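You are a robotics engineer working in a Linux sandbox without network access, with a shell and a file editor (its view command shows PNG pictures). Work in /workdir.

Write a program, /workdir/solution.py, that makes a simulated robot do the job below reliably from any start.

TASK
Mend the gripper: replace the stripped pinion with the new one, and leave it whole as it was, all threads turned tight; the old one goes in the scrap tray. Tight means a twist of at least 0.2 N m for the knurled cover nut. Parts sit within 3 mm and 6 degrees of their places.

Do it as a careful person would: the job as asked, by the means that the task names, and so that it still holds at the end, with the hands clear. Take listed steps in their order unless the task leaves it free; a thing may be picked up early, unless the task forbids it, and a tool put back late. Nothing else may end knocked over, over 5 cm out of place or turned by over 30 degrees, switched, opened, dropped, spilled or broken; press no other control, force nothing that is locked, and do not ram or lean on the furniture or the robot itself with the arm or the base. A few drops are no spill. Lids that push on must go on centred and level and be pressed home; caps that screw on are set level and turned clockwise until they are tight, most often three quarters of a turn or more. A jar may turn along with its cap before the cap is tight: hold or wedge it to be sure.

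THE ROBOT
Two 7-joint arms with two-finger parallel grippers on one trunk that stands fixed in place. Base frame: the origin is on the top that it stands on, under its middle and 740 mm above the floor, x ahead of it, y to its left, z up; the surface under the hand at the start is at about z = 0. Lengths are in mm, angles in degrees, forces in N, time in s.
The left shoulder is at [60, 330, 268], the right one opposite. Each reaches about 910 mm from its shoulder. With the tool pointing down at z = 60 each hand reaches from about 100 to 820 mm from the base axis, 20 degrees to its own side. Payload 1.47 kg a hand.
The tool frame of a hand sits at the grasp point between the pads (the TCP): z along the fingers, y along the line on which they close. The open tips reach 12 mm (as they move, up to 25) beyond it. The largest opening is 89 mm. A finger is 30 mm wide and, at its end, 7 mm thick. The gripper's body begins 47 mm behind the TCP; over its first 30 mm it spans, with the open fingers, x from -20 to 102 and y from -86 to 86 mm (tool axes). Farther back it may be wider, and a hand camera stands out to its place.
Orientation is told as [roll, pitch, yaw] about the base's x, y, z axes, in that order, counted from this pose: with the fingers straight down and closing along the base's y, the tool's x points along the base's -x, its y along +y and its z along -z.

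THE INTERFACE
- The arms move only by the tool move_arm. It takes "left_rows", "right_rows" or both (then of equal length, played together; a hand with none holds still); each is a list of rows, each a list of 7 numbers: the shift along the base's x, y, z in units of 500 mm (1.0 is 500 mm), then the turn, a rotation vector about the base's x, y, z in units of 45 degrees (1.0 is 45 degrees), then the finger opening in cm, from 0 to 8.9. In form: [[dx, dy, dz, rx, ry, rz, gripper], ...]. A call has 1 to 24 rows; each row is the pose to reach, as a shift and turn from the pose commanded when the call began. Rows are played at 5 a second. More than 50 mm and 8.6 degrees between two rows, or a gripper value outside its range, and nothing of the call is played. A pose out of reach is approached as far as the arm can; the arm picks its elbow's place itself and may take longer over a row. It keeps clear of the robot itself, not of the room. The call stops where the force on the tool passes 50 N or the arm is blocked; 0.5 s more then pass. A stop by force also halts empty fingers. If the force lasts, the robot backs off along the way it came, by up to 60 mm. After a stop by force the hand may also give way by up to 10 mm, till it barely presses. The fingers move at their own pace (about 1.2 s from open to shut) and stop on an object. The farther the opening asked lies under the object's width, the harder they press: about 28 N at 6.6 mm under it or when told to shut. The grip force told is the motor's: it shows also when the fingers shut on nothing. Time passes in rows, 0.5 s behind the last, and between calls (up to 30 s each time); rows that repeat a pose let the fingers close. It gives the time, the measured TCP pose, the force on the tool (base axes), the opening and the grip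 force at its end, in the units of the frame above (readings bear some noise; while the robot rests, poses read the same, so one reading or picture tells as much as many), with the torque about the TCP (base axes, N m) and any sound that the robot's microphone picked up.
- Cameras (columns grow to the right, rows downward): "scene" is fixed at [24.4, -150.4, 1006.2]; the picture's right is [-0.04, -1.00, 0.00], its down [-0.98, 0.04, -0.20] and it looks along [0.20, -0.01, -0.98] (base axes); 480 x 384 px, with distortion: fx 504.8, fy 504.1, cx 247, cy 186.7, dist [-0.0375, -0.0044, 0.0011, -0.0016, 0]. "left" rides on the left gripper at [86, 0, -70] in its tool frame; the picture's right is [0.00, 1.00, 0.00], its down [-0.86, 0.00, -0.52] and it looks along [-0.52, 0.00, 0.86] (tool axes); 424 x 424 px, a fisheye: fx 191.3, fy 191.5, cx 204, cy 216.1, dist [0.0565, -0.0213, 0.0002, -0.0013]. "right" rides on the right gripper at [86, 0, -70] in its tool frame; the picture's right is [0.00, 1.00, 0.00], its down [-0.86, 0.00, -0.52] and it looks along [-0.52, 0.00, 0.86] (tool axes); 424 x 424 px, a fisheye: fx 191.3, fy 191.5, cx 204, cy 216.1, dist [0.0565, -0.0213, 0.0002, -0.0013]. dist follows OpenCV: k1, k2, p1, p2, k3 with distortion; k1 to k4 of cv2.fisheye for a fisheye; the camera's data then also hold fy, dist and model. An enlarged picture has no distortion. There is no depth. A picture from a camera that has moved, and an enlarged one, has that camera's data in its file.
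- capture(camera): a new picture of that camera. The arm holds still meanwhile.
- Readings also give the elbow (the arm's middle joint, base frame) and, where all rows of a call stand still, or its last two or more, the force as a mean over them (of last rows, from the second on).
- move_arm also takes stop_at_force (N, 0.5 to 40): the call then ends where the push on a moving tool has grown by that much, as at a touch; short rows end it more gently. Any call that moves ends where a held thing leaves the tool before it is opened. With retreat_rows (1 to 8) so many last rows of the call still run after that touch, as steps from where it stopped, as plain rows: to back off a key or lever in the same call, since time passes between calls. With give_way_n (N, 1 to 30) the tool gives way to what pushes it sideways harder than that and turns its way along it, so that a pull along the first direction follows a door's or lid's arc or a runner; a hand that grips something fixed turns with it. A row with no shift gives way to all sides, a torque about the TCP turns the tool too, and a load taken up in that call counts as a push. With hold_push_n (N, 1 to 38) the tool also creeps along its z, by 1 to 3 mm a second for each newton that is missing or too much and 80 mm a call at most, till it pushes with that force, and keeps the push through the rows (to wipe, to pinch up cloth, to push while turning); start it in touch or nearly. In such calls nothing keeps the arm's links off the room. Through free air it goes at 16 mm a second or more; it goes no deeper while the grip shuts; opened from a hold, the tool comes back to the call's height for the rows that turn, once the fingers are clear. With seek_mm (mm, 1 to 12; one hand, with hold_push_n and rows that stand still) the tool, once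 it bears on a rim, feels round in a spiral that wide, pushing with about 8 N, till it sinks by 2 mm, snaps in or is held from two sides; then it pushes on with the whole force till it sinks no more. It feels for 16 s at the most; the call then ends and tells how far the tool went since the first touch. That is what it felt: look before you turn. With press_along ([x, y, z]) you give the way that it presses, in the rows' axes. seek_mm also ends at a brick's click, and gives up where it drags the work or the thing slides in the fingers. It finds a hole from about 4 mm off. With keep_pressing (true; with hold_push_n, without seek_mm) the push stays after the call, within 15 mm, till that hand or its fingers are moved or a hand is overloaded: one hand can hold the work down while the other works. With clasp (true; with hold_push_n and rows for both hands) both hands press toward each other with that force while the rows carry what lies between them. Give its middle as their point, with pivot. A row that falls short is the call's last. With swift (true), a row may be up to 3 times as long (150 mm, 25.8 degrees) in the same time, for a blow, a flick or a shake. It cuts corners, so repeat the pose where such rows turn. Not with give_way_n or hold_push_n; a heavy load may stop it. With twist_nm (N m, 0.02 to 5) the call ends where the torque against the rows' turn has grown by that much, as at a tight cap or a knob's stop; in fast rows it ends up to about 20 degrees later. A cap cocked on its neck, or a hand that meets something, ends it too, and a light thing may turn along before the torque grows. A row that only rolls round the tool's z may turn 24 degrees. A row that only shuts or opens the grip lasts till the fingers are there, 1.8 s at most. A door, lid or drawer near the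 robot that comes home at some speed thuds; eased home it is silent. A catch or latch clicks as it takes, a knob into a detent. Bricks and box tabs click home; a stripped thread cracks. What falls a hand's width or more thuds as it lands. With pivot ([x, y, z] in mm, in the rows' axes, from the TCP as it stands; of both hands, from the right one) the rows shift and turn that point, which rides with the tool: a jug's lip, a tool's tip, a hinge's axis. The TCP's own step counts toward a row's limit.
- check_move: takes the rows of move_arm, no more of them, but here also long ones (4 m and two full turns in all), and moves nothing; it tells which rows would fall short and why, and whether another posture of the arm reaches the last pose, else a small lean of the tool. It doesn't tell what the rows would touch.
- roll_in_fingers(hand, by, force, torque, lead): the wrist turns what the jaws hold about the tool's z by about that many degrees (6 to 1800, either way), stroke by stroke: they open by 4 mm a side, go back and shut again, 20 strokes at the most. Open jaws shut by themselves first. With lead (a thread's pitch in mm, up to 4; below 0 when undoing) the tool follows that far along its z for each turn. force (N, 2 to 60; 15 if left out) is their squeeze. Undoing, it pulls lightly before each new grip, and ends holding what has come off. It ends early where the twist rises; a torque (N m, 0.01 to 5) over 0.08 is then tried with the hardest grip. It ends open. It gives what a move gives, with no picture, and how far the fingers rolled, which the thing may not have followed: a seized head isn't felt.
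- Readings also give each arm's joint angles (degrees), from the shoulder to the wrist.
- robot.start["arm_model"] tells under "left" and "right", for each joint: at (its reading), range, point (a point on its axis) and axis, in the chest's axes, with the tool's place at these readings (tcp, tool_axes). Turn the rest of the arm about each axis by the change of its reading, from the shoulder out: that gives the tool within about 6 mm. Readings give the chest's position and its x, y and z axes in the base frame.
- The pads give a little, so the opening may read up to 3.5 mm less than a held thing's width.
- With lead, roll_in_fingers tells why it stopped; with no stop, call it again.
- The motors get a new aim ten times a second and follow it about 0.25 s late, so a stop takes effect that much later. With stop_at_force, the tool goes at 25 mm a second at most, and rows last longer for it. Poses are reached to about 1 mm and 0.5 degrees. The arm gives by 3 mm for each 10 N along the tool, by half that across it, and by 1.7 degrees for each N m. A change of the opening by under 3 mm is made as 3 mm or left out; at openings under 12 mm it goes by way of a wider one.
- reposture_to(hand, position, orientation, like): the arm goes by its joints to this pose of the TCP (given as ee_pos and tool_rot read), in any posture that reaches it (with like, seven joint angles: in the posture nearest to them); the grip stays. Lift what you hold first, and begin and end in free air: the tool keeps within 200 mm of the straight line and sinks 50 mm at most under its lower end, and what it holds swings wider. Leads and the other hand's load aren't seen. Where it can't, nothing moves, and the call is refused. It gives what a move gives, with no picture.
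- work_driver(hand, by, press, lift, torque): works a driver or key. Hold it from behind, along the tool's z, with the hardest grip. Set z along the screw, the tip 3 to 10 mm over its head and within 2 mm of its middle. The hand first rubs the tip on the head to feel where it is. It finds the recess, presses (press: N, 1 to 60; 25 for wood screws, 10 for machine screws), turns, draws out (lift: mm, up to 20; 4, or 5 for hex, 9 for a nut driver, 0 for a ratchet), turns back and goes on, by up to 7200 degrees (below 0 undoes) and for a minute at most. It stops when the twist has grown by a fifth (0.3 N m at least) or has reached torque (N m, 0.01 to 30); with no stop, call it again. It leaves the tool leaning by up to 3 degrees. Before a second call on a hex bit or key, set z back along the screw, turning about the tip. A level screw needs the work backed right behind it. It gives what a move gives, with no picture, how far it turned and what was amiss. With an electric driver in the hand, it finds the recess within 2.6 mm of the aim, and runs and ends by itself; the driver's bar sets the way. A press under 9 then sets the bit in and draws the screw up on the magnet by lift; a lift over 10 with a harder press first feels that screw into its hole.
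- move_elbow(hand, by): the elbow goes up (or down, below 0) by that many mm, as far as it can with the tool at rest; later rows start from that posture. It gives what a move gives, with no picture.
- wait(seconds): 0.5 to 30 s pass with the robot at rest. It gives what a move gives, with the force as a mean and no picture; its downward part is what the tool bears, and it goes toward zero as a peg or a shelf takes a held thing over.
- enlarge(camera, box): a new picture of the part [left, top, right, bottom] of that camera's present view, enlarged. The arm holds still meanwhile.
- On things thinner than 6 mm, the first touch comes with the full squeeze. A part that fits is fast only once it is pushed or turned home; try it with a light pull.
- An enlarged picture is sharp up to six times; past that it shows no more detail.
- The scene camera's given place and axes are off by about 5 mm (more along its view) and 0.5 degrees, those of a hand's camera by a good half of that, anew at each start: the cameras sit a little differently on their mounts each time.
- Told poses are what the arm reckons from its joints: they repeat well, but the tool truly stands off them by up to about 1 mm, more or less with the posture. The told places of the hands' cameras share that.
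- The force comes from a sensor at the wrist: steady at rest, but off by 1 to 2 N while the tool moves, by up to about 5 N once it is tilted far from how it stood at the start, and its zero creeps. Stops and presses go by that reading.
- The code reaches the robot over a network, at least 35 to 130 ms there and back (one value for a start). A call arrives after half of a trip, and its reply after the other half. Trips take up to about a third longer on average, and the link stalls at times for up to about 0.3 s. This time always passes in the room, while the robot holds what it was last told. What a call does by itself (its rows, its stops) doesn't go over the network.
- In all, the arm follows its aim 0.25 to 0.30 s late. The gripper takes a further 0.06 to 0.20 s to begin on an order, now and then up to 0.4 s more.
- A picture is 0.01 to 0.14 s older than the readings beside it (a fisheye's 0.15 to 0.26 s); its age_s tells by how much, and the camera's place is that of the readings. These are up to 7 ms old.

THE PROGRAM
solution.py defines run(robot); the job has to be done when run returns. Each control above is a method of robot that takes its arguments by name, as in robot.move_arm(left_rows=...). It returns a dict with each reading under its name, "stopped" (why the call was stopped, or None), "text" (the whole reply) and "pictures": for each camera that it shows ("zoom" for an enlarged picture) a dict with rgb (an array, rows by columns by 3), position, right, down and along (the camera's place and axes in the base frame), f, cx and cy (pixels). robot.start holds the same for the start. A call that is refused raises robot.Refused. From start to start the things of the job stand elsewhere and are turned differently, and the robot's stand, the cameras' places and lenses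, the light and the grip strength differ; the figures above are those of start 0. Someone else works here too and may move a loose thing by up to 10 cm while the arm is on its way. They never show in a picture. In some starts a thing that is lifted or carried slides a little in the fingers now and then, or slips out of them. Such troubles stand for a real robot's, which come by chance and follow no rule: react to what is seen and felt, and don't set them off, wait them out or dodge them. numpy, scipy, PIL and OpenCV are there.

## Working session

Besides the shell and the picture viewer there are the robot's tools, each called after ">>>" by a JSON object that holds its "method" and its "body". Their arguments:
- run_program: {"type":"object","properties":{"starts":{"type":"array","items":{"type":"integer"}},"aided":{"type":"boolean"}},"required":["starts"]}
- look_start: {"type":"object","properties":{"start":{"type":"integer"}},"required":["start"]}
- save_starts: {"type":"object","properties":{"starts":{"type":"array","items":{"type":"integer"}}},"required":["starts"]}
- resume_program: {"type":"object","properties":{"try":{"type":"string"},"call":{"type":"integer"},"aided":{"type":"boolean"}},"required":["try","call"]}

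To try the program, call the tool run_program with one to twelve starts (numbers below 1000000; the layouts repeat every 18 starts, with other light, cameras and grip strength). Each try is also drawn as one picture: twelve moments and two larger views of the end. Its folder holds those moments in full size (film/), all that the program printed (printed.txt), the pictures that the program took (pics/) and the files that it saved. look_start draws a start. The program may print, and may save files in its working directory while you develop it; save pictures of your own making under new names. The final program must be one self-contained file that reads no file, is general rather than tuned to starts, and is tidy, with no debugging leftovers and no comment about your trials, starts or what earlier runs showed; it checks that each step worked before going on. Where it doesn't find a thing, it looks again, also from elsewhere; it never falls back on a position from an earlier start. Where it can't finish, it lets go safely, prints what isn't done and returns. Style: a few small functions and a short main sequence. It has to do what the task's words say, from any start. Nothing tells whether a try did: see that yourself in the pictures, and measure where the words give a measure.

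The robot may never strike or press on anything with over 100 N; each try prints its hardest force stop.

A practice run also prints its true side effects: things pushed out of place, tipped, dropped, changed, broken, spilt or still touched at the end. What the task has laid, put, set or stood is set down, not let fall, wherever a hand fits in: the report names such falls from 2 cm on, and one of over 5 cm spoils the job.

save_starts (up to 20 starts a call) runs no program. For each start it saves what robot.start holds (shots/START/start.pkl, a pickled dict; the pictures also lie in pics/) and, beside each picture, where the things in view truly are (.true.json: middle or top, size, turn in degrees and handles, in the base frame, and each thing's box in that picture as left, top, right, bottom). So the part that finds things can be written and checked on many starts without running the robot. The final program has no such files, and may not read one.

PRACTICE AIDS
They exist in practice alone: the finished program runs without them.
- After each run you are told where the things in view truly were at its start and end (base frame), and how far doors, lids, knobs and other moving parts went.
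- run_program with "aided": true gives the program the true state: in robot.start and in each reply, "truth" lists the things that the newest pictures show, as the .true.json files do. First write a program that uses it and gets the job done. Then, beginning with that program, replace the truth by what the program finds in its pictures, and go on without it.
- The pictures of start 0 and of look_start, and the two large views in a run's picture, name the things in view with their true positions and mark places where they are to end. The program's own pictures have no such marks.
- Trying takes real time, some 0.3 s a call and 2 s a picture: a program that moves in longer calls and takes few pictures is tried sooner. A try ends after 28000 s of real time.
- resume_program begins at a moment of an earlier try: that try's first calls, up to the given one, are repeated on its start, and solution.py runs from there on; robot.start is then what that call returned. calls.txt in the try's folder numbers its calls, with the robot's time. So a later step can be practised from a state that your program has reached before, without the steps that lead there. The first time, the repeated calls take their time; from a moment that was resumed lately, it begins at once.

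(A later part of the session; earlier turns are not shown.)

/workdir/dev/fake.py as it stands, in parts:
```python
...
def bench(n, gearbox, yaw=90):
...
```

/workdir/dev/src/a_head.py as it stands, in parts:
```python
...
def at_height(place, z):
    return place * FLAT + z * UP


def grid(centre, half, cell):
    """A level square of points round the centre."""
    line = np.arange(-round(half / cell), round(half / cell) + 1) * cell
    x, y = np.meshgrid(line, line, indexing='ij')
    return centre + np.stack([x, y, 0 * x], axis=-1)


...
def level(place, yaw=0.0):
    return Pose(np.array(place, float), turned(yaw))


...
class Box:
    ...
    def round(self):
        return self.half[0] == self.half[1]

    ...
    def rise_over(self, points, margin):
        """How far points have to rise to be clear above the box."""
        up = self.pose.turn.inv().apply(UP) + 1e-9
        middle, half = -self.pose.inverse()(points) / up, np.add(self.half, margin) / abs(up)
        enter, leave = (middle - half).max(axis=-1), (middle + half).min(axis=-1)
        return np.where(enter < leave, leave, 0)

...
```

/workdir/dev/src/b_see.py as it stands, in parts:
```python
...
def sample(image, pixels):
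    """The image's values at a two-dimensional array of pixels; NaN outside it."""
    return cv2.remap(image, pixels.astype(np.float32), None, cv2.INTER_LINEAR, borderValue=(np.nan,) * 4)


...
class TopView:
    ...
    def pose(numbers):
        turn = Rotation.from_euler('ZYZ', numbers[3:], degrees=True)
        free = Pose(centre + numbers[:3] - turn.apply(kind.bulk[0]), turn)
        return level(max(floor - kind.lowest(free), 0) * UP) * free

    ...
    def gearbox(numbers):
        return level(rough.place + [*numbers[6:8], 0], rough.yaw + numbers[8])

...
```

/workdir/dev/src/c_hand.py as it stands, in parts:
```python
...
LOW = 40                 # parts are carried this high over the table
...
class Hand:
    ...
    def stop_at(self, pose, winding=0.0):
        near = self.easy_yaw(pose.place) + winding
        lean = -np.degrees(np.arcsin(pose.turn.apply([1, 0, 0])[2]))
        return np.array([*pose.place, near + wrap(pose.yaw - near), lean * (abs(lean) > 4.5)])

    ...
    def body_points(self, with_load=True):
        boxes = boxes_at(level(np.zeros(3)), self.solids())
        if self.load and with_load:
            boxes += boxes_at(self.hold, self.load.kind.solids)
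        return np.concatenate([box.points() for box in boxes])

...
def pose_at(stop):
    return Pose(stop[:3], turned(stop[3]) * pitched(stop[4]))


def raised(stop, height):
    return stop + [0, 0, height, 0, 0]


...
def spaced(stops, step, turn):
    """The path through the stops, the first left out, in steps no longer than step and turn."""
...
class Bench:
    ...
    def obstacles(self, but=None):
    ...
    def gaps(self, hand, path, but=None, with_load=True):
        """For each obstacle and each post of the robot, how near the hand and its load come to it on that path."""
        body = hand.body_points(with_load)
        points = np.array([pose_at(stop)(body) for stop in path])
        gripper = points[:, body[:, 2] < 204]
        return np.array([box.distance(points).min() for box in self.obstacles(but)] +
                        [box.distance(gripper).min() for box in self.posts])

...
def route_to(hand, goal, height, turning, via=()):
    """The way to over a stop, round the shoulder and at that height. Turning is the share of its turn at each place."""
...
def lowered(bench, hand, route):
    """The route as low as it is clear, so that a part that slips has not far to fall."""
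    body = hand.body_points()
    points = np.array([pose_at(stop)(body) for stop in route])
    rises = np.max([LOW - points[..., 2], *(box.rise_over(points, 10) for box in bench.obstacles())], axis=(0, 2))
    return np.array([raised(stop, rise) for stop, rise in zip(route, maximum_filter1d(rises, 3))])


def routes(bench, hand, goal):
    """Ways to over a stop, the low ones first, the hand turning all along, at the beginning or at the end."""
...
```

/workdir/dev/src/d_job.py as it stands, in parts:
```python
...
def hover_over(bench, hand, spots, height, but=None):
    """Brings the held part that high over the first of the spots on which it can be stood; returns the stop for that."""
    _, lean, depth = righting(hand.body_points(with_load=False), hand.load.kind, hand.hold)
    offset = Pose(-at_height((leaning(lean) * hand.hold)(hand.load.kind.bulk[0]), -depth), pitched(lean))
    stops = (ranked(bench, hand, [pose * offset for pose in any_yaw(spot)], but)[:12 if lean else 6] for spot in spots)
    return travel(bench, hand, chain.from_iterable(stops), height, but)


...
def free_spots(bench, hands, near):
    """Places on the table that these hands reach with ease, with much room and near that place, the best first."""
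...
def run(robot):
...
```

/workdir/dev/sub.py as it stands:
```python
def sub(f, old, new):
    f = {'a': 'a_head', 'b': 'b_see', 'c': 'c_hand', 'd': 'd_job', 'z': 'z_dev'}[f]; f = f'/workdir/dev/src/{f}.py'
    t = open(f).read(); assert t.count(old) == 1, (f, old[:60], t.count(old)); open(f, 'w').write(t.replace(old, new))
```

```bash
cd /workdir/dev; cat src/z_dev.py; cat build.py; cat lg.sh; cat fake.py; cat sub.py
```

```text
import pickle, traceback, time
np.set_printoptions(precision=2, suppress=True, linewidth=200)
_LOG = open('log.txt', 'w'); _N = [0]; _TRUTH = [None]
DEV_LIMIT = 1400
class Watchdog(BaseException):
    pass
def dev_log(*a):
    print(*[round(float(x), 2) if isinstance(x, (float, np.floating)) else x for x in a], file=_LOG, flush=True)
def dev_trace():
    dev_log(traceback.format_exc())
class DevRobot:
    def __init__(self, robot):
        self._r, self.start, self.Refused, self._n, self._t0 = robot, robot.start, robot.Refused, 0, robot.start['t']
    def __getattr__(self, name):
        def call(**kw):
            self._n += 1
            d = getattr(self._r, name)(**kw)
            if 'truth' in d and name in ('capture', 'enlarge'): _TRUTH[0] = d['truth']
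            if name == 'capture':
                pickle.dump(d['pictures'], open(f'wide{self._n:04d}.pkl', 'wb'))
            if name == 'check_move':
                if 'every row is in reach' not in d['text']: dev_log(f'  [{self._n} check]', d['text'][:200].replace('\n', ' '))
            elif name in ('move_arm', 'reposture_to'):
                s = kw.get('hand') or ('left' if 'left_rows' in kw else 'right')
                extra = [l[:150] for l in d['text'].split('\n') if l and not l.startswith(('t:', 'left_', 'right_', 'chest', 'hardest press', 'stops so far')) and 'allow a turn' not in l]
                rows = kw.get(s + '_rows', [[0] * 7]); g = {k: round(v, 2) for k, v in kw.items() if k in ('twist_nm', 'stop_at_force', 'seek_mm')}
                dev_log(f"  [{self._n} {s[0]} n{len(rows)} o{rows[-1][6] * 10:.0f} {g or ''}] t={d['t']} {d[s+'_ee_pos']} r={d[s+'_tool_rot']} w={d[s+'_width']} g={d[s+'_grasp_force']} F={d[s+'_contact_force']} Tz={d[s+'_wrist_torque'][2]} J={[round(v) for v in d[s+'_joint angles']]} j7={d[s+'_joint angles'][6]} E={[round(v) for v in d[s+'_elbow']]}", *extra)
            if d.get('t', 0) - self._t0 > DEV_LIMIT or self._n > 1.3 * DEV_LIMIT:
                dev_trace(); raise Watchdog()
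            return d
        return call
def dev_truth(kind, pose):
    tr = _TRUTH[0]
    if not tr: return ''
    things = tr if isinstance(tr, list) else [t for v in tr.values() for t in (v['things'] if isinstance(v, dict) else v)]
    word = {'nut': 'cover nut', 'cover': 'gear cover', 'closed gearbox': 'gear cover'}.get(kind.name, kind.name)
    like = [t for t in things if word in t['name'] and 'centre' in t]
    if not like: return 'TRUE -'
    t = min(like, key=lambda t: span(t['centre'], pose.place))
    return f"TRUE {t['centre'][:2]} top {t['foot_top_z'][1]} yaw {t['yaw']} tilt {t['tilt']}"
def dev_fit(pic, kind, guess, pose, score, outline, options):
    _N[0] += 1; name = f"fit{_N[0]:03d}"
    dev_log('FIT', name, kind.name, 'guess', guess.place, guess.yaw, '->', pose.place, pose.yaw, 'score', score, dev_truth(kind, pose))
    flat = lambda p: (p.place, p.turn.as_quat())
    options = dict(options, hiders=[(flat(b.pose), b.half) for b in options.get('hiders', ())])
    pickle.dump(dict(pic=pic, kind=kind.name, guess=flat(guess), pose=flat(pose), options=options), open(name + '.pkl', 'wb'))
    im = pic['rgb'][:, :, ::-1].copy()
    for p in project(pic, pose(outline[:, 0])):
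        if np.isfinite(p).all() and abs(p).max() < 2000: cv2.circle(im, tuple(int(v) for v in p * 16), 12, (0, 0, 255), -1, cv2.LINE_AA, 4)
    cv2.putText(im, f'{kind.name} {score:.2f}', (3, 30), 0, 0.5, (0, 255, 255), 1)
    cv2.imwrite(name + '.jpg', im)


def dev_lying(views, masks, kind, pose, shares, guess, floor):
    _N[0] += 1; name = f"lie{_N[0]:03d}"
    centre = pose([0, 0, -kind.height / 2])
    dev_log('LYING', name, kind.name, 'centre', centre, 'tilt', pose.tilt, 'axis', pose.turn.apply(UP), 'yaw', pose.yaw, 'low', kind.lowest(pose), 'shares', np.array(shares), dev_truth(kind, level(centre)))
    pickle.dump(dict(views=[dict(tint=v.tint.astype(np.float16), eye=v.eye, corner=v.points[0, 0], cell=v.cell) for v in views], masks=masks, kind=kind.name, centre=guess, floor=floor, truth=dev_truth(kind, level(centre))), open(name + '.pkl', 'wb'))
    tiles = []
    for view, mask in zip(views, masks):
        t = np.nan_to_num(view.tint)
        im = np.clip(np.stack([110 - 150 * t[..., 1], 110 + 0 * t[..., 0], 110 + 150 * t[..., 0]], -1), 0, 255).astype(np.uint8)
        im[mask > 0] = 255
        for box in boxes_at(pose, kind.solids):
            cv2.polylines(im, [cv2.convexHull((16 * view.cells(box.corners())).astype(np.int32))], True, (0, 0, 255), 1, cv2.LINE_AA, 4)
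        tiles.append(im)
    cv2.imwrite(name + '.jpg', np.hstack(tiles))

DEV_DROP = __DROP__
_play, _RNG, _DROPS = Hand.play, [None], [0]
def dev_play(self, path, **guards):
    if _RNG[0] is None: _RNG[0] = np.random.default_rng(int(self.robot.start['pictures']['left']['rgb'].sum()) + __SEED__)
    rng = _RNG[0]
    if self.load and not guards and len(path) > 9 and self.hold.tilt < 4 and abs(np.array(path)[:, :2] - self.stop[:2]).max() > 40 \
            and not getattr(self.load, 'spared', 0) and rng.random() < DEV_DROP:
        seat = _BENCH[0].gearbox.place
        near = [k for k in range(1, len(path)) if 15 < span(path[k][:3], seat) < 95]
        k = rng.choice(near) if near and rng.random() < 0.7 else rng.integers(1, len(path))
        _play(self, path[:k + 1])
        part, lean = self.load, rng.choice([0, 0, 0, 40, 60, -30])
        if lean:
            up = [raised(self.stop, 25), raised(self.stop, 25) + [0, 0, 0, 0, lean]]
            if _BENCH[0].gaps(self, spaced(up, 10, 5)).min() > 4 and self.can_follow(up): self.follow(*up)
            else: lean = 0
        dev_log('DEVDROP', part.kind.name, self.stop, 'lean', lean)
        part.spared = 1
        rows = lambda o: {self.side + '_rows': [[0, 0, 0, 0, 0, 0, o / 10]] * 2}
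        self.robot.move_arm(**rows(self.width + 14))
        return self.read(self.robot.move_arm(**rows(0)))
    return _play(self, path, **guards)
_BENCH = [None]
if DEV_DROP:
    Hand.play = dev_play
    _init, _carry = Bench.__init__, carry
    def dev_init(self, robot): _init(self, robot); _BENCH[0] = self
    def carry(bench, hand, part, deliver):
        part.spared = 0
        _carry(bench, hand, part, deliver)
    Bench.__init__ = dev_init
    DEV_LIMIT = 3500

DEV_TORTURE = __TORTURE__
if DEV_TORTURE:
    DEV_LIMIT = 4000
    _ARMED = [None]
    def torture_play(self, path, **guards):
        if _ARMED[0] is not None and self.load and not guards:
            steps = np.cumsum(np.linalg.norm(np.diff(np.array([self.stop, *path])[:, :3], axis=0), axis=1))
            if steps[-1] < _ARMED[0]:
                _ARMED[0] -= steps[-1]
            else:
                k = int((steps < _ARMED[0]).sum()); _ARMED[0] = None
                rows = self.rows(path[:k + 4]); key = self.side + '_rows'
                rows[key] += [list(rows[key][-1])]
                for row in rows[key][k:]: row[6] = (self.width + 8) / 10
                dev_log('DEVDROP', self.load.kind.name, path[k])
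                self.robot.move_arm(**rows)
                return self.read(self.robot.move_arm(**{key: [[0] * 7] * 2}))
        return _play(self, path, **guards)
    Hand.play = torture_play
    def torture(bench, part):
        hand, rng = bench.worker, np.random.default_rng(int(bench.robot.start['pictures']['left']['rgb'].sum()) + __SEED__ + bench.parts.index(part))
        def throw(bench, hand):
            seats = any_yaw(part.seat.place, max(part.kind.period, 15), part.seat.yaw)
            travel(bench, hand, [raised(s, part.kind.entry + 16) for s in ranked(bench, hand, [seat * hand.hold.inverse() for seat in seats])])
            _ARMED[0] = rng.uniform(0, 110)
            try: set_aside(bench, hand)
            except Slipped: pass
            _ARMED[0] = None
            return True
        try:
            carry(bench, hand, part, set_aside if hand.load is not part else lambda b, h: True) if part is bench.new else None
            for k in range(DEV_TORTURE):
                carry(bench, hand, part, throw)
                t0 = bench.robot.wait(seconds=0.5)['t']
                carry(bench, hand, part, set_aside if k == DEV_TORTURE - 1 else lambda b, h: see_hold(h) or set_aside(b, h) and False)
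                dev_log('RESULT ok', part.kind.name, round(bench.robot.wait(seconds=0.5)['t'] - t0))
        except (Trouble, bench.robot.Refused) as trouble:
            dev_trace(); dev_log('RESULT failed', part.kind.name, trouble); print('failed', part.kind.name, trouble)
            if hand.load: hand.release()
            hand.fingers(min(hand.width + 10, 89)); hand.follow(with_height(hand.stop, max(hand.stop[2], CRUISE)), stop_at_force=10)
            return False
        return True
    def run(robot):
        bench = Bench(DevRobot(robot)); survey(bench)
        for nut in bench.nuts:
            try: unscrew(bench, nut)
            except Slipped: pass
            torture(bench, nut)
        if torture(bench, bench.cover):
            torture(bench, bench.old); torture(bench, bench.new)
import sys, glob
final = 'final' in sys.argv
opt = dict(a.split('=') for a in sys.argv[1:] if '=' in a)
text = ''.join(open(f).read() for f in sorted(glob.glob('/workdir/dev/src/[a-y]_*.py')))
if final:
    text = ''.join(l for l in text.splitlines(True) if not l.rstrip().endswith('#DEV')).rstrip() + '\n'
else:
    text += open('/workdir/dev/src/z_dev.py').read().replace('__DROP__', opt.get('drop', '0')).replace('__SEED__', opt.get('seed', '0')).replace('__TORTURE__', opt.get('torture', '0'))
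compile(text, 'solution.py', 'exec')
open('/workdir/solution.py', 'w').write(text); print(len(text.splitlines()), 'lines')
#!/bin/bash
# usage: lg.sh run_start from_regex [n lines]
grep -v 'check\]' /workdir/runs/$1/log.txt | sed -e 's/ j7=[-0-9.]*//' -e 's/ g=[0-9.]*//' -e 's/ E=\[[^]]*\]//' -e 's/ Tz=[-0-9.]*//' -e 's/stopped in row/STOP/' -e 's/(left hand): the force on the tool/f/' | cut -c1-${4:-200} | sed -n "/$2/,\$p" | head -${3:-60}
import pickle, os, numpy as np
os.chdir('/tmp')
import importlib.util
spec = importlib.util.spec_from_file_location('S', '/workdir/solution.py'); S = importlib.util.module_from_spec(spec)
import sys; sys.modules['S'] = S; spec.loader.exec_module(S)
class Fake:
    class Refused(Exception): pass
    def __init__(s, n): s.start = pickle.load(open(f'/workdir/shots/{n}/start.pkl', 'rb'))
def bench(n, gearbox, yaw=90):
    b = S.Bench(Fake(n)); b.gearbox = S.level([*gearbox, 101], yaw); b.list_parts()
    pic = b.robot.start['pictures']
    for name in ('scene', 'left'):
        b.tray = S.spot_tray(pic[name], b.gearbox.place) or b.tray
        b.leaflet = S.spot_leaflet(pic[name], b.gearbox.place) or b.leaflet
    for h in b.hands: h.slack = 5
    return b
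def sub(f, old, new):
    f = {'a': 'a_head', 'b': 'b_see', 'c': 'c_hand', 'd': 'd_job', 'z': 'z_dev'}[f]; f = f'/workdir/dev/src/{f}.py'
    t = open(f).read(); assert t.count(old) == 1, (f, old[:60], t.count(old)); open(f, 'w').write(t.replace(old, new))
```

```bash
cd /workdir/dev; cat > t11.py <<'E'
from fake import *
import time
np.set_printoptions(precision=0, suppress=True, linewidth=200)
b = bench(7, (255,-30), 90)
h = b.worker
print(b.gearbox.yaw, b.tray and b.tray.pose.place, b.leaflet and b.leaflet.pose.place)
nut = b.nuts[0]
h.pose = S.level(nut.seat.place + [0,0,25], 150); h.stop = h.stop_at(h.pose); h.load = nut; h.width = 25; h.hold = S.level([0,0,-14.5])
t=time.time()
spots = S.free_spots(b, [h], h.pose.place); print(spots, time.time()-t)
goal = h.stop_at(S.level(spots[0] + [0,0,70], 150))
t=time.time()
for k, r in enumerate(S.routes(b, h, goal)):
    g = b.gaps(h, S.spaced(r, 30, 15)); 
    print(k, r[:,2], (g > np.clip(b.gaps(h, r[:1]) - 2, 0.5, 8)).all(), round(time.time()-t,1))
    if k>4: break
E
python3 t11.py
```

```text
89.99999999999999 [299. 105.  14.] [519.  48. 119.]
[[ 95. -90.   0.]
 [115. -30.   0.]
 [375. 350.   0.]
 [295. 290.   0.]
 [115.  70.   0.]
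 [515. 370.   0.]
 [415. 350.   0.]
 [275. 330.   0.]
 [275. 370.   0.]
 [155. 110.   0.]] 0.0036630630493164062
0 [136. 136. 134. 134. 134. 130. 121. 121. 103. 103. 103. 103.  70.  70.  70.  70.  70.  70.  70.  70.  70.  70.] True 4.0
1 [136. 136. 134. 134. 134. 134. 130. 130. 130. 121. 121. 103. 103. 103. 103.  70.  70.  70.  70.  70.  70.  70.] True 4.0
2 [136. 136. 134. 134. 134. 130. 130. 121. 103. 103. 103. 103. 103.  70.  70.  70.  70.  70.  70.  70.  70.  70.] True 4.1
3 [136. 136. 134. 134. 134. 130. 130. 130. 125. 121. 121. 103. 103.  71.  71.  70.  70.  70.  70.  70.  70.  70.] True 4.2
4 [136. 136. 134. 134. 134. 130. 130. 121. 103. 103. 103. 103. 103. 103. 103.  70.  70.  70.  70.  70.  70.  70.] True 4.2
5 [136. 136. 134. 134. 134. 134. 130. 130. 130. 121. 103. 103. 103. 103. 103. 103. 103. 103.  70.  70.  70.  70.] True 4.3
```

```bash
cd /workdir/dev; cat > e6.py <<'E'
from sub import sub
sub('c', '''def lowered(bench, hand, route):
    """The route as low as it is clear, so that a part that slips has not far to fall."""
    body = hand.body_points()
    points = np.array([pose_at(stop)(body) for stop in route])
    rises = np.max([LOW - points[..., 2], *(box.rise_over(points, 10) for box in bench.obstacles())], axis=(0, 2))
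    return np.array([raised(stop, rise) for stop, rise in zip(route, maximum_filter1d(rises, 3))])
''', '''def lowered(bench, hand, ways):
    """The ways as low as they are clear, so that a part that slips has not far to fall."""
    ground, body = grid(at_height(hand.pose.place, 0), 700, 6), hand.body_points()
    skyline = np.max([box.rise_over(ground, 13) for box in bench.obstacles()], axis=0).clip(LOW).astype(np.float32)
    for way in ways:
        points = np.array([pose_at(stop)(body) for stop in way])
        rises = np.nan_to_num(sample(skyline, (points - ground[0, 0])[..., 1::-1] / 6), nan=LOW) - points[..., 2]
        yield np.array([raised(stop, rise) for stop, rise in zip(way, maximum_filter1d(rises.max(axis=1), 3))])
''')
sub('c', '''        ways = [lowered(bench, hand, route_to(hand, goal, 0, turning, via)) for via in [[], *vias] for turning in turnings]
''', '''        ways = lowered(bench, hand, [route_to(hand, goal, 0, turning, via) for via in [[], *vias] for turning in turnings])
''')
E
python3 e6.py; python3 build.py torture=3 seed=1; python3 t11.py | tail -6; python3 - <<'E'
import sys; sys.path.insert(0,'/workdir/dev')
import cProfile, pstats
from fake import *
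b = bench(7, (255,-30), 90); h = b.worker; nut = b.nuts[0]
h.pose = S.level(nut.seat.place + [0,0,25], 150); h.stop = h.stop_at(h.pose); h.load = nut; h.width = 25; h.hold = S.level([0,0,-14.5])
print(len(h.body_points()))
h.check = lambda p: S.IN_REACH
h.pursue = lambda p: True
h.straighten = lambda: None
cProfile.run('S.hover_over(b, h, S.free_spots(b, [h], h.pose.place), 40)', '/tmp/p')
pstats.Stats('/tmp/p').sort_stats('cumtime').print_stats(14)
E
```

```text
1608 lines
0 [139. 139. 138. 138. 138. 133. 128. 106. 106. 106. 106. 106.  73.  70.  70.  70.  70.  70.  70.  70.  70.  70.] True 0.3
1 [139. 139. 138. 138. 138. 138. 133. 133. 133. 128. 124. 106. 106. 106.  91.  70.  70.  70.  70.  70.  70.  70.] True 0.3
2 [139. 139. 138. 138. 138. 133. 133. 128. 106. 106. 106. 106.  95.  70.  70.  70.  70.  70.  70.  70.  70.  70.] True 0.4
3 [139. 139. 138. 138. 138. 133. 133. 126. 106. 106. 106. 106.  97.  97.  97.  70.  70.  70.  70.  70.  70.  70.] True 0.5
4 [139. 139. 138. 138. 138. 134. 133. 133. 127. 124. 124. 107. 106.  99.  74.  74.  70.  70.  70.  70.  70.  70.] True 0.5
5 [139. 139. 138. 138. 138. 138. 134. 133. 133. 125. 106. 106. 106. 106. 106. 106. 106. 106.  70.  70.  70.  70.] True 0.6
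1983
Sun Dec 27 02:01:12 2026    /tmp/p

         84490 function calls in 0.586 seconds

   Ordered by: cumulative time
   List reduced from 198 to 14 due to restriction <14>

   ncalls  tottime  percall  cumtime  percall filename:lineno(function)
        1    0.000    0.000    0.586    0.586 {built-in method builtins.exec}
        1    0.000    0.000    0.586    0.586 <string>:1(<module>)
        1    0.000    0.000    0.583    0.583 /workdir/solution.py:1181(hover_over)
        1    0.000    0.000    0.580    0.580 /workdir/solution.py:858(travel)
        2    0.000    0.000    0.391    0.195 /workdir/solution.py:865(<genexpr>)
       26    0.005    0.000    0.325    0.012 /workdir/solution.py:785(gaps)
      594    0.039    0.000    0.263    0.000 /workdir/solution.py:109(distance)
        3    0.001    0.000    0.249    0.083 /workdir/solution.py:844(routes)
       40    0.025    0.001    0.239    0.006 /workdir/solution.py:834(lowered)
     1933    0.211    0.000    0.211    0.000 {method 'reduce' of 'numpy.ufunc' objects}
        2    0.000    0.000    0.168    0.084 /workdir/solution.py:1185(<genexpr>)
        1    0.000    0.000    0.168    0.168 /workdir/solution.py:876(ranked)
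        2    0.000    0.000    0.168    0.084 {built-in method builtins.sorted}
       21    0.000    0.000    0.167    0.008 /workdir/solution.py:878(merit)
```

>>> {"method": "run_program", "body": {"starts": [25,28], "aided": true}}

```text
start 25: the program crashed; ended at 2100 s after 4817 calls; force stops 0; side effects: none; picture: runs/034_start25/film.png
truly, at the start (base frame, mm): gripper jaw middle [248.0, -2.0, 105.0], turned -90.0 degrees; gripper jaw middle [262.0, -58.0, 105.0], turned 90.0 degrees; new pinion middle [348.0, -253.0, 13.0], turned 173.0 degrees; gear cover middle [255.0, -30.0, 91.0], turned -90.0 degrees; knurled cover nut middle [208.0, -30.0, 93.0], turned -90.0 degrees; knurled cover nut middle [302.0, -30.0, 93.0], turned -90.0 degrees; stripped pinion middle [255.0, -30.0, 83.0], turned -90.0 degrees; scrap top [299.0, 114.0, 4.0], turned -169.0 degrees; leaflet middle [519.0, 53.0, 133.0], turned -92.0 degrees; scrap tray middle [299.0, 114.0, 14.0], turned -169.0 degrees
truly, at the end (base frame, mm): gripper jaw middle [262.0, -58.0, 105.0], turned 90.0 degrees; new pinion middle [348.0, -253.0, 13.0], turned 173.0 degrees; gear cover middle [255.0, -30.0, 91.0], turned -90.0 degrees; knurled cover nut middle [154.0, -68.0, 13.0], turned 68.0 degrees; knurled cover nut middle [180.0, -214.0, 8.0], turned 85.0 degrees; scrap tray middle [299.0, 114.0, 14.0], turned -169.0 degrees; leaflet middle [519.0, 53.0, 133.0], turned -92.0 degrees
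failed nut the nut could not be picked up
failed nut the nut could not be picked up
Traceback (most recent call last):
  File "solution.py", line 1593, in torture
    carry(bench, hand, part, set_aside if k == DEV_TORTURE - 1 else lambda b, h: see_hold(h) or set_aside(b, h) and False)
    ~~~~~^^^^^^^^^^^^^^^^^^^^^^^^^^^^^^^^^^^^^^^^^^^^^^^^^^^^^^^^^^^^^^^^^^^^^^^^^^^^^^^^^^^^^^^^^^^^^^^^^^^^^^^^^^^^^^^^^
  File "solution.py", line 1164, in carry
    take(bench, hand, part)
    ~~~~^^^^^^^^^^^^^^^^^^^
  File "solution.py", line 1156, in take
    raise Trouble(f'the {part.kind.name} could not be picked up')
<run_path>.Trouble: the nut could not be picked up

During handling of the above exception, another exception occurred:

Traceback (most recent call last):
  File "solution.py", line 1606, in run
    torture(bench, nut)
    ~~~~~~~^^^^^^^^^^^^
  File "solution.py", line 1598, in torture
    hand.fingers(min(hand.width + 10, 89)); hand.follow(with_height(hand.stop, max(hand.stop[2], CRUISE)), stop_at_force=10)
                                            ~~~~~~~~~~~^^^^^^^^^^^^^^^^^^^^^^^^^^^^^^^^^^^^^^^^^^^^^^^^^^^^^^^^^^^^^^^^^^^^^
  File "solution.py", line 618, in follow
    return any(self.play(path[k:k + 24], **guards) for k in range(0, len(path), 24))
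  File "solution.py", line 618, in <genexpr>
    return any(self.play(path[k:k + 24], **guards) for k in range(0, len(path), 24))
               ~~~~~~~~~^^^^^^^^^^^^^^^^^^^^^^^^^^
  File "solution.py", line 1576, in torture_play
    return _play(self, path, **guards)
  File "solution.py", line 613, in play
    raise Trouble(f"the {self.side} arm was held up: {reply['stopped'] or 'out of reach'}")
<run_path>.Trouble: the left arm was held up: out of reach

start 28: the program ran to its end; ended at 1711 s after 1683 calls; force stops 0; side effects: none; picture: runs/034_start28/film.png
truly, at the start (base frame, mm): gripper jaw middle [283.0, -74.0, 105.0], turned -45.0 degrees; gripper jaw middle [333.0, -103.0, 105.0], turned 135.0 degrees; new pinion middle [289.0, -204.0, 13.0], turned -40.0 degrees; gear cover middle [308.0, -88.0, 91.0], turned -45.0 degrees; knurled cover nut middle [274.0, -122.0, 93.0], turned -45.0 degrees; knurled cover nut middle [341.0, -55.0, 93.0], turned -45.0 degrees; stripped pinion middle [308.0, -88.0, 83.0], turned -45.0 degrees; scrap top [174.0, 135.0, 4.0], turned -22.0 degrees; leaflet middle [552.0, 27.0, 133.0], turned -40.0 degrees; scrap tray middle [174.0, 135.0, 14.0], turned -22.0 degrees
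truly, at the end (base frame, mm): gripper jaw middle [283.0, -74.0, 105.0], turned -45.0 degrees; gripper jaw middle [333.0, -103.0, 105.0], turned 135.0 degrees; new pinion middle [298.0, -272.0, 13.0], turned -35.0 degrees; gear cover middle [300.0, -167.0, 17.0], turned 46.0 degrees; knurled cover nut middle [128.0, -149.0, 8.0], turned -167.0 degrees; knurled cover nut middle [468.0, -168.0, 8.0], turned -162.0 degrees; stripped pinion middle [308.0, -89.0, 83.0], turned -45.0 degrees; scrap top [174.0, 135.0, 4.0], turned -22.0 degrees; leaflet middle [552.0, 27.0, 133.0], turned -40.0 degrees
the cover slipped out of the fingers
failed cover the cover could not be picked up
```

```bash
cd /workdir; for s in 25 28; do echo == $s; grep -E 'DEVDROP|RESULT|LYING|DENSEST|SLIPPED|NOTICED|Refused' runs/034_start$s/log.txt | cut -c1-250 | head -80; done
```

```text
== 25
NOTICED new pinion None [ 347.29 -256.03   26.  ]
DEVDROP nut [169.71 -72.24 125.91 115.9    0.  ]
SLIPPED nut [155.6 -84.4 103.8 113.8   0. ]
DENSEST [155.6 -69.4  20. ] [0.55 0.56 0.66 0.59]
LYING lie010 nut centre [154.72 -67.69  13.93] tilt 91.67 axis [-0.93  0.37 -0.03] yaw -109.85 low 0.72 shares [0.93 0.82 0.81 0.87] TRUE [154.0, -68.0] top 31.0 yaw 68.0 tilt 90
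DENSEST [151.99 -67.93  15.  ] [0.6  0.57 0.65 0.62]
LYING lie012 nut centre [153.91 -67.57  13.91] tilt 87.73 axis [-0.95  0.3   0.04] yaw -109.95 low 0.82 shares [0.91 0.9  0.89 0.88] TRUE [154.0, -68.0] top 31.0 yaw 68.0 tilt 90
DENSEST [152.99 -69.93  15.  ] [0.6  0.58 0.64 0.6 ]
LYING lie014 nut centre [153.83 -67.43  13.95] tilt 86.36 axis [-0.95  0.31  0.06] yaw -109.51 low 0.82 shares [0.9  0.91 0.89 0.89] TRUE [154.0, -68.0] top 31.0 yaw 68.0 tilt 90
DENSEST [151.99 -69.93  15.  ] [0.6  0.58 0.63 0.6 ]
LYING lie016 nut centre [154.03 -67.36  13.76] tilt 87.88 axis [-0.95  0.3   0.04] yaw 95.71 low 0.72 shares [0.91 0.89 0.88 0.88] TRUE [154.0, -68.0] top 31.0 yaw 68.0 tilt 90
DENSEST [150.99 -69.93  15.  ] [0.59 0.57 0.63 0.59]
LYING lie018 nut centre [153.92 -67.6   13.78] tilt 87.4 axis [-0.95  0.32  0.05] yaw -108.57 low 0.68 shares [0.9  0.9  0.89 0.89] TRUE [154.0, -68.0] top 31.0 yaw 68.0 tilt 90
DENSEST [153.99 -68.93  15.  ] [0.6  0.6  0.65 0.61]
LYING lie020 nut centre [153.88 -67.45  13.93] tilt 86.35 axis [-0.95  0.29  0.06] yaw -115.87 low 0.8 shares [0.9  0.9  0.91 0.89] TRUE [154.0, -68.0] top 31.0 yaw 68.0 tilt 90
DENSEST [155.49 -68.43  15.  ] [0.62 0.58 0.63 0.59]
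LYING lie022 nut centre [150.83 -66.5   14.54] tilt 87.53 axis [ 0.94 -0.33  0.04] yaw -109.09 low 1.49 shares [0.89 0.85 0.79 0.87] TRUE [154.0, -68.0] top 31.0 yaw 68.0 tilt 90
DENSEST [155.99 -65.93  15.  ] [0.59 0.58 0.63 0.59]
LYING lie024 nut centre [153.87 -67.34  13.95] tilt 87.01 axis [-0.95  0.31  0.05] yaw 75.04 low 0.84 shares [0.91 0.9  0.89 0.89] TRUE [154.0, -68.0] top 31.0 yaw 68.0 tilt 90
DENSEST [154.99 -64.93  15.  ] [0.59 0.55 0.63 0.61]
LYING lie026 nut centre [153.96 -67.35  13.99] tilt 86.63 axis [-0.95  0.32  0.06] yaw 100.56 low 0.93 shares [0.9  0.91 0.89 0.88] TRUE [154.0, -68.0] top 31.0 yaw 68.0 tilt 90
DENSEST [151.19 -65.53  15.  ] [0.58 0.54 0.65 0.61]
LYING lie028 nut centre [153.79 -67.44  13.63] tilt 87.07 axis [-0.95  0.31  0.05] yaw 71.63 low 0.51 shares [0.9  0.9  0.9  0.89] TRUE [154.0, -68.0] top 31.0 yaw 68.0 tilt 90
RESULT failed nut the nut could not be picked up
DEVDROP nut [310.97 -73.33 139.28 140.53   0.  ]
SLIPPED nut [313.2 -92.9 136.8 125.8  -0. ]
DENSEST [348.2 -27.9  10. ] [0.65 0.76 0.81 0.74]
LYING lie034 nut centre [348.33 -26.95   8.69] tilt 174.53 axis [-0.07 -0.06 -1.  ] yaw -124.83 low -0.0 shares [0.85 0.68 0.86 0.88] TRUE [348.0, -27.0] top 15.0 yaw 158.0 tilt 180
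DENSEST [ 190.53 -215.35   10.  ] [0.74 0.78 0.77 0.72]
LYING lie038 nut centre [ 189.26 -213.1     8.46] tilt 175.66 axis [ 0.08  0.01 -1.  ] yaw 97.68 low -0.0 shares [0.83 0.82 0.86 0.86] TRUE [190.0, -213.0] top 15.0 yaw 146.0 tilt 180
DENSEST [ 174.93 -205.11   15.  ] [0.64 0.58 0.61 0.6 ]
LYING lie041 nut centre [ 174.45 -206.1    13.67] tilt 92.6 axis [ 0.97 -0.24 -0.05] yaw -113.94 low 0.47 shares [0.88 0.85 0.92 0.91] TRUE [175.0, -206.0] top 31.0 yaw -105.0 tilt 90
RESULT failed nut the nut could not be picked up
== 28
NOTICED new pinion None [ 290.6  -206.71   26.  ]
DEVDROP nut [ 193.9  -121.24   76.    162.52    0.  ]
SLIPPED nut [ 173.1 -126.8   69.3  145.5    0. ]
DENSEST [ 218.1 -136.8   15. ] [0.8  0.79 0.78 0.78]
LYING lie010 nut centre [ 217.63 -137.19    8.18] tilt 5.12 axis [ 0.09 -0.02  1.  ] yaw 73.79 low 0.0 shares [0.91 0.9  0.89 0.8 ] TRUE [218.0, -137.0] top 15.0 yaw -130.0 tilt 0
RESULT ok nut 131
DEVDROP nut [ 218.45 -138.64   85.94   43.42    0.  ]
SLIPPED nut [ 197.  -142.4   69.8   40.7   -0. ]
DENSEST [ 207.  -137.4   15. ] [0.61 0.58 0.6  0.56]
LYING lie017 nut centre [ 205.39 -139.34   13.93] tilt 87.82 axis [-1.    0.06  0.04] yaw 89.33 low 0.92 shares [0.91 0.88 0.92 0.89] TRUE [205.0, -139.0] top 28.0 yaw -97.0 tilt 90
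RESULT ok nut 153
DEVDROP nut [ 218.48 -138.2    74.49   51.33    0.  ]
SLIPPED nut [ 198.8 -142.3   70.6   49.2    0. ]
DENSEST [ 223.8 -137.3   15. ] [0.78 0.78 0.79 0.77]
LYING lie026 nut centre [ 221.76 -137.41    8.17] tilt 5.03 axis [ 0.08 -0.02  1.  ] yaw -168.3 low -0.0 shares [0.91 0.9  0.89 0.78] TRUE [222.0, -137.0] top 15.0 yaw 149.0 tilt 0
RESULT ok nut 125
DEVDROP nut [409.06 -58.05  80.99 197.5    0.  ]
SLIPPED nut [432.4 -66.8  89.  185.8  -0. ]
DENSEST [412.4 -56.8  15. ] [0.77 0.79 0.19 0.77]
LYING lie038 nut centre [409.82 -55.96   8.42] tilt 5.52 axis [-0.02  0.09  1.  ] yaw -120.14 low 0.18 shares [0.89 0.92 0.92 0.9 ] TRUE [410.0, -56.0] top 15.0 yaw -114.0 tilt 0
RESULT ok nut 111
DEVDROP nut [413.73 -57.77 105.56 138.08   0.  ]
SLIPPED nut [432.6 -67.   70.1 139.   -0. ]
DENSEST [417.6 -42.   15. ] [0.79 0.79 0.54 0.78]
LYING lie045 nut centre [418.37 -40.53   8.5 ] tilt 5.46 axis [-0.05  0.08  1.  ] yaw 51.46 low 0.28 shares [0.89 0.92 0.92 0.91] TRUE [418.0, -40.0] top 15.0 yaw -136.0 tilt 0
RESULT ok nut 111
DEVDROP nut [400.11 -58.24 124.   209.15   0.  ]
SLIPPED nut [419.5 -57.5  96.1 201.2   0. ]
DENSEST [399.5 -62.5  15. ] [0.76 0.76 0.11 0.78]
LYING lie052 nut centre [398.03 -65.19   8.48] tilt 3.58 axis [-0.06  0.03  1.  ] yaw 128.63 low 0.5 shares [0.89 0.86 0.92 0.92] TRUE [398.0, -65.0] top 15.0 yaw -102.0 tilt 0
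RESULT ok nut 128
DEVDROP cover [ 254.16 -147.3   141.1   132.2     0.  ]
SLIPPED cover [ 222.2 -174.1  140.4  130.6    0. ]
DENSEST [ 202.2 -224.1   20. ] [0.47 0.46 0.49 0.49]
LYING lie062 cover centre [ 202.87 -223.26   10.29] tilt 178.69 axis [ 0.02  0.   -1.  ] yaw 16.36 low -0.0 shares [0.95 0.94 0.97 0.97] TRUE [203.0, -223.0] top 20.0 yaw 16.0 tilt 180
SLIPPED cover [ 177.5 -173.5  107.1  109.5   17.7]
DENSEST [ 182.5 -138.5   20. ] [0.47 0.48 0.48 0.47]
LYING lie064 cover centre [ 181.42 -137.24   10.23] tilt 178.95 axis [-0.02 -0.01 -1.  ] yaw 32.42 low -0.0 shares [0.95 0.97 0.96 0.94] TRUE [181.0, -137.0] top 20.0 yaw 33.0 tilt 180
DENSEST [132.57 -69.12   5.  ] [0.44 0.42 0.44 0.44]
LYING lie067 cover centre [135.08 -70.78  10.36] tilt 0.39 axis [0.   0.01 1.  ] yaw 32.84 low 0.0 shares [0.95 0.95 0.95 0.94] TRUE [135.0, -71.0] top 20.0 yaw 33.0 tilt 0
RESULT ok cover 350
DEVDROP cover [ 232.5  -165.44  139.61  123.28    0.  ]
SLIPPED cover [ 203.8 -159.1  135.   120.4    0. ]
DENSEST [ 303.8 -169.1   15. ] [0.49 0.49 0.45 0.38]
LYING lie072 cover centre [ 300.31 -166.91   17.16] tilt 17.92 axis [-0.22 -0.21  0.95] yaw -134.97 low 0.0 shares [0.96 0.94 0.97 0.81] TRUE [300.0, -167.0] top 33.0 yaw 46.0 tilt 17
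DENSEST [ 302.6  -168.71   35.  ] [0.4  0.42 0.25 0.01]
LYING lie074 cover centre [ 300.33 -166.54   17.21] tilt 17.29 axis [-0.22 -0.2   0.95] yaw -134.79 low 0.0 shares [0.37 0.94 0.98 0.82] TRUE [300.0, -167.0] top 33.0 yaw 46.0 tilt 17
RESULT failed cover the cover could not be picked up
```

```bash
cd /workdir; L=runs/034_start25/log.txt; grep -c 'check\]' $L; sed -n '/LYING lie010/,/LYING lie012/p' $L | cut -c1-230 | sed -e 's/ j7=[-0-9.]*//' -e 's/ g=[0-9.]*//' -e 's/ Tz=[-0-9.]*//' | awk '/check\]/{n++; if(n>12) next} {print}' | head -70
```

```text
3486
LYING lie010 nut centre [154.72 -67.69  13.93] tilt 91.67 axis [-0.93  0.37 -0.03] yaw -109.85 low 0.72 shares [0.93 0.82 0.81 0.87] TRUE [154.0, -68.0] top 31.0 yaw 68.0 tilt 90
  [199 l n24 o36 ] t=250.1 [216.3, -143.6, 380.6] r=[0.1, 0.1, 118.3] w=36.0 F=[0.1, -0.4, 0.3] J=[77, 5, -5, 86, 0, 89, 10] E=[83, 255, 555]
  [201 l n24 o36 ] t=255.5 [240.6, -86.8, 379.5] r=[0.0, -0.2, 4.5] w=36.0 F=[-0.2, 0.2, 0.5] J=[71, -4, -4, 96, 0, 87, -108] E=[74, 301, 564]
  [203 l n1 o36 ] t=256.3 [241.9, -84.5, 380.0] r=[0.0, 0.0, 0.0] w=36.0 F=[-0.1, -0.4, -0.1] J=[70, -4, -4, 97, 0, 88, -113] E=[74, 302, 564]
  [205 l n1 o36 ] t=257.2 [241.7, -84.6, 379.9] r=[0.0, 0.0, 0.1] w=36.0 F=[-0.1, -0.3, 0.1] J=[70, -4, -4, 97, 0, 88, -113] E=[74, 302, 564]
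  [210 l n24 o36 ] t=264.5 [155.5, -69.1, 200.3] r=[-0.1, 0.2, 14.2] w=36.0 F=[0.3, -0.3, 0.1] J=[72, -10, 4, 132, 1, 58, -90] E=[57, 326, 566]
  [212 l n1 o36 ] t=265.3 [151.9, -67.8, 200.0] r=[0.0, 0.2, 14.9] w=36.0 F=[0.5, 0.1, 0.2] J=[72, -10, 5, 132, 1, 58, -89] E=[56, 327, 566]
  [214 l n1 o36 ] t=266.1 [151.9, -67.9, 200.2] r=[0.3, -0.3, 14.9] w=36.0 F=[0.0, -0.5, 0.1] J=[72, -10, 5, 132, 1, 58, -89] E=[56, 326, 566]
FIT fit011 nut guess [151.99 -67.93  15.  ] 180.0 -> [152.05 -70.24  15.  ] 179.47 score 0.24 TRUE [154.0, -68.0] top 31.0 yaw 68.0 tilt 90
  [219 l n22 o36 ] t=272.6 [152.1, -67.5, 239.5] r=[-0.1, -0.2, -7.0] w=36.0 F=[0.4, -0.2, 0.3] J=[73, -12, 4, 128, 1, 64, -110] E=[54, 339, 565]
  [221 l n1 o36 ] t=273.7 [151.9, -67.7, 240.5] r=[0.2, 0.2, -6.9] w=36.0 F=[0.4, 0.0, 0.0] J=[73, -12, 4, 128, 1, 65, -111] E=[54, 338, 566]
  [226 l n22 o36 ] t=280.0 [151.9, -68.8, 200.5] r=[0.3, 0.0, 68.3] w=36.0 F=[0.0, 0.0, 0.2] J=[70, -10, 6, 132, 2, 58, -36] E=[55, 326, 566]
  [228 l n1 o36 ] t=280.9 [152.5, -67.8, 199.2] r=[-0.2, 0.1, 67.7] w=36.0 F=[0.2, -0.2, 0.1] J=[70, -10, 6, 133, 1, 57, -36] E=[55, 327, 566]
  [233 l n22 o36 ] t=287.2 [151.8, -67.7, 229.9] r=[0.1, 0.1, 143.1] w=36.0 F=[0.3, 0.3, 0.0] J=[61, -12, 15, 129, 4, 63, 37] E=[43, 334, 565]
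  [235 l n1 o36 ] t=288.0 [151.8, -67.7, 229.8] r=[0.1, 0.1, 143.1] w=36.0 F=[0.1, 0.4, 0.3] J=[61, -12, 15, 129, 4, 63, 37] E=[43, 334, 565]
  [240 l n22 o36 ] t=294.3 [151.8, -68.0, 200.1] r=[-0.2, -0.2, -142.2] w=36.0 F=[0.5, -0.1, 0.2] J=[58, -10, 18, 132, 4, 58, 112] E=[44, 324, 565]
  [241 l n1 o0 ] t=295.5 [151.9, -68.2, 200.2] r=[-0.1, -0.1, -142.3] w=36.0 F=[0.1, 0.0, 0.2] J=[78, -10, -1, 132, 0, 58, 115] E=[62, 328, 566]
  [243 l n1 o36 ] t=296.4 [151.7, -68.0, 199.9] r=[0.3, 0.0, -141.8] w=36.0 F=[0.0, -0.1, 0.3] J=[78, -10, -1, 133, 0, 57, 116] E=[61, 329, 566]
DENSEST [151.99 -67.93  15.  ] [0.6  0.57 0.65 0.62]
  [250 l n24 o36 ] t=304.4 [163.6, -4.5, 145.0] r=[0.3, 0.2, 100.0] w=36.0 F=[0.1, -0.4, 0.1] J=[86, -17, -13, 148, -5, 48, -4] E=[70, 367, 563]
  [252 l n20 o36 ] t=309.1 [166.6, 50.3, 144.7] r=[-0.1, 0.1, -6.9] w=36.0 F=[0.4, -0.3, 0.6] J=[101, -32, -33, 157, -21, 53, -101] E=[111, 441, 539]
  [254 l n1 o36 ] t=309.9 [166.7, 51.9, 144.7] r=[0.3, -0.2, -7.3] w=36.0 F=[0.5, -0.2, 0.2] J=[101, -32, -32, 157, -21, 53, -101] E=[110, 441, 539]
  [259 l n23 o36 ] t=317.9 [263.9, -113.5, 200.2] r=[0.3, -0.1, 68.3] w=36.0 F=[0.5, -0.3, 0.7] J=[93, 6, -29, 115, 4, 60, -49] E=[81, 253, 555]
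  [260 l n1 o0 ] t=319.4 [263.9, -113.2, 200.0] r=[0.2, 0.0, 68.3] w=36.0 F=[0.3, 0.1, 0.2] J=[73, 5, -8, 116, 1, 60, -47] E=[90, 257, 555]
  [262 l n1 o36 ] t=320.2 [263.8, -113.1, 199.9] r=[-0.2, 0.1, 68.3] w=36.0 F=[0.1, -0.1, 0.3] J=[73, 5, -8, 116, 1, 59, -47] E=[89, 259, 556]
  [267 l n22 o36 ] t=326.9 [78.6, -163.0, 200.4] r=[-0.4, 0.1, 142.6] w=36.0 F=[0.2, -0.2, 0.2] J=[86, 6, 2, 114, -1, 60, 51] E=[64, 246, 554]
  [269 l n2 o36 ] t=327.9 [79.9, -165.1, 135.5] r=[0.1, -0.2, 143.0] w=36.0 F=[0.2, -0.4, 0.7] J=[86, 11, 2, 119, 0, 50, 51] E=[66, 221, 545]
  [274 l n22 o36 ] t=334.3 [189.0, -181.9, 105.0] r=[0.3, -0.3, -162.2] w=36.0 F=[0.2, -0.2, 0.2] J=[86, 20, -10, 113, 5, 47, 90] E=[81, 184, 527]
  [276 l n1 o36 ] t=335.1 [189.1, -181.8, 104.7] r=[0.0, 0.1, -161.8] w=36.0 F=[0.0, 0.2, 0.2] J=[86, 20, -10, 113, 5, 48, 91] E=[81, 183, 526]
LYING lie012 nut centre [153.91 -67.57  13.91] tilt 87.73 axis [-0.95  0.3   0.04] yaw -109.95 low 0.82 shares [0.91 0.9  0.89 0.88] TRUE [154.0, -68.0] top 31.0 yaw 68.0 tilt 90
```

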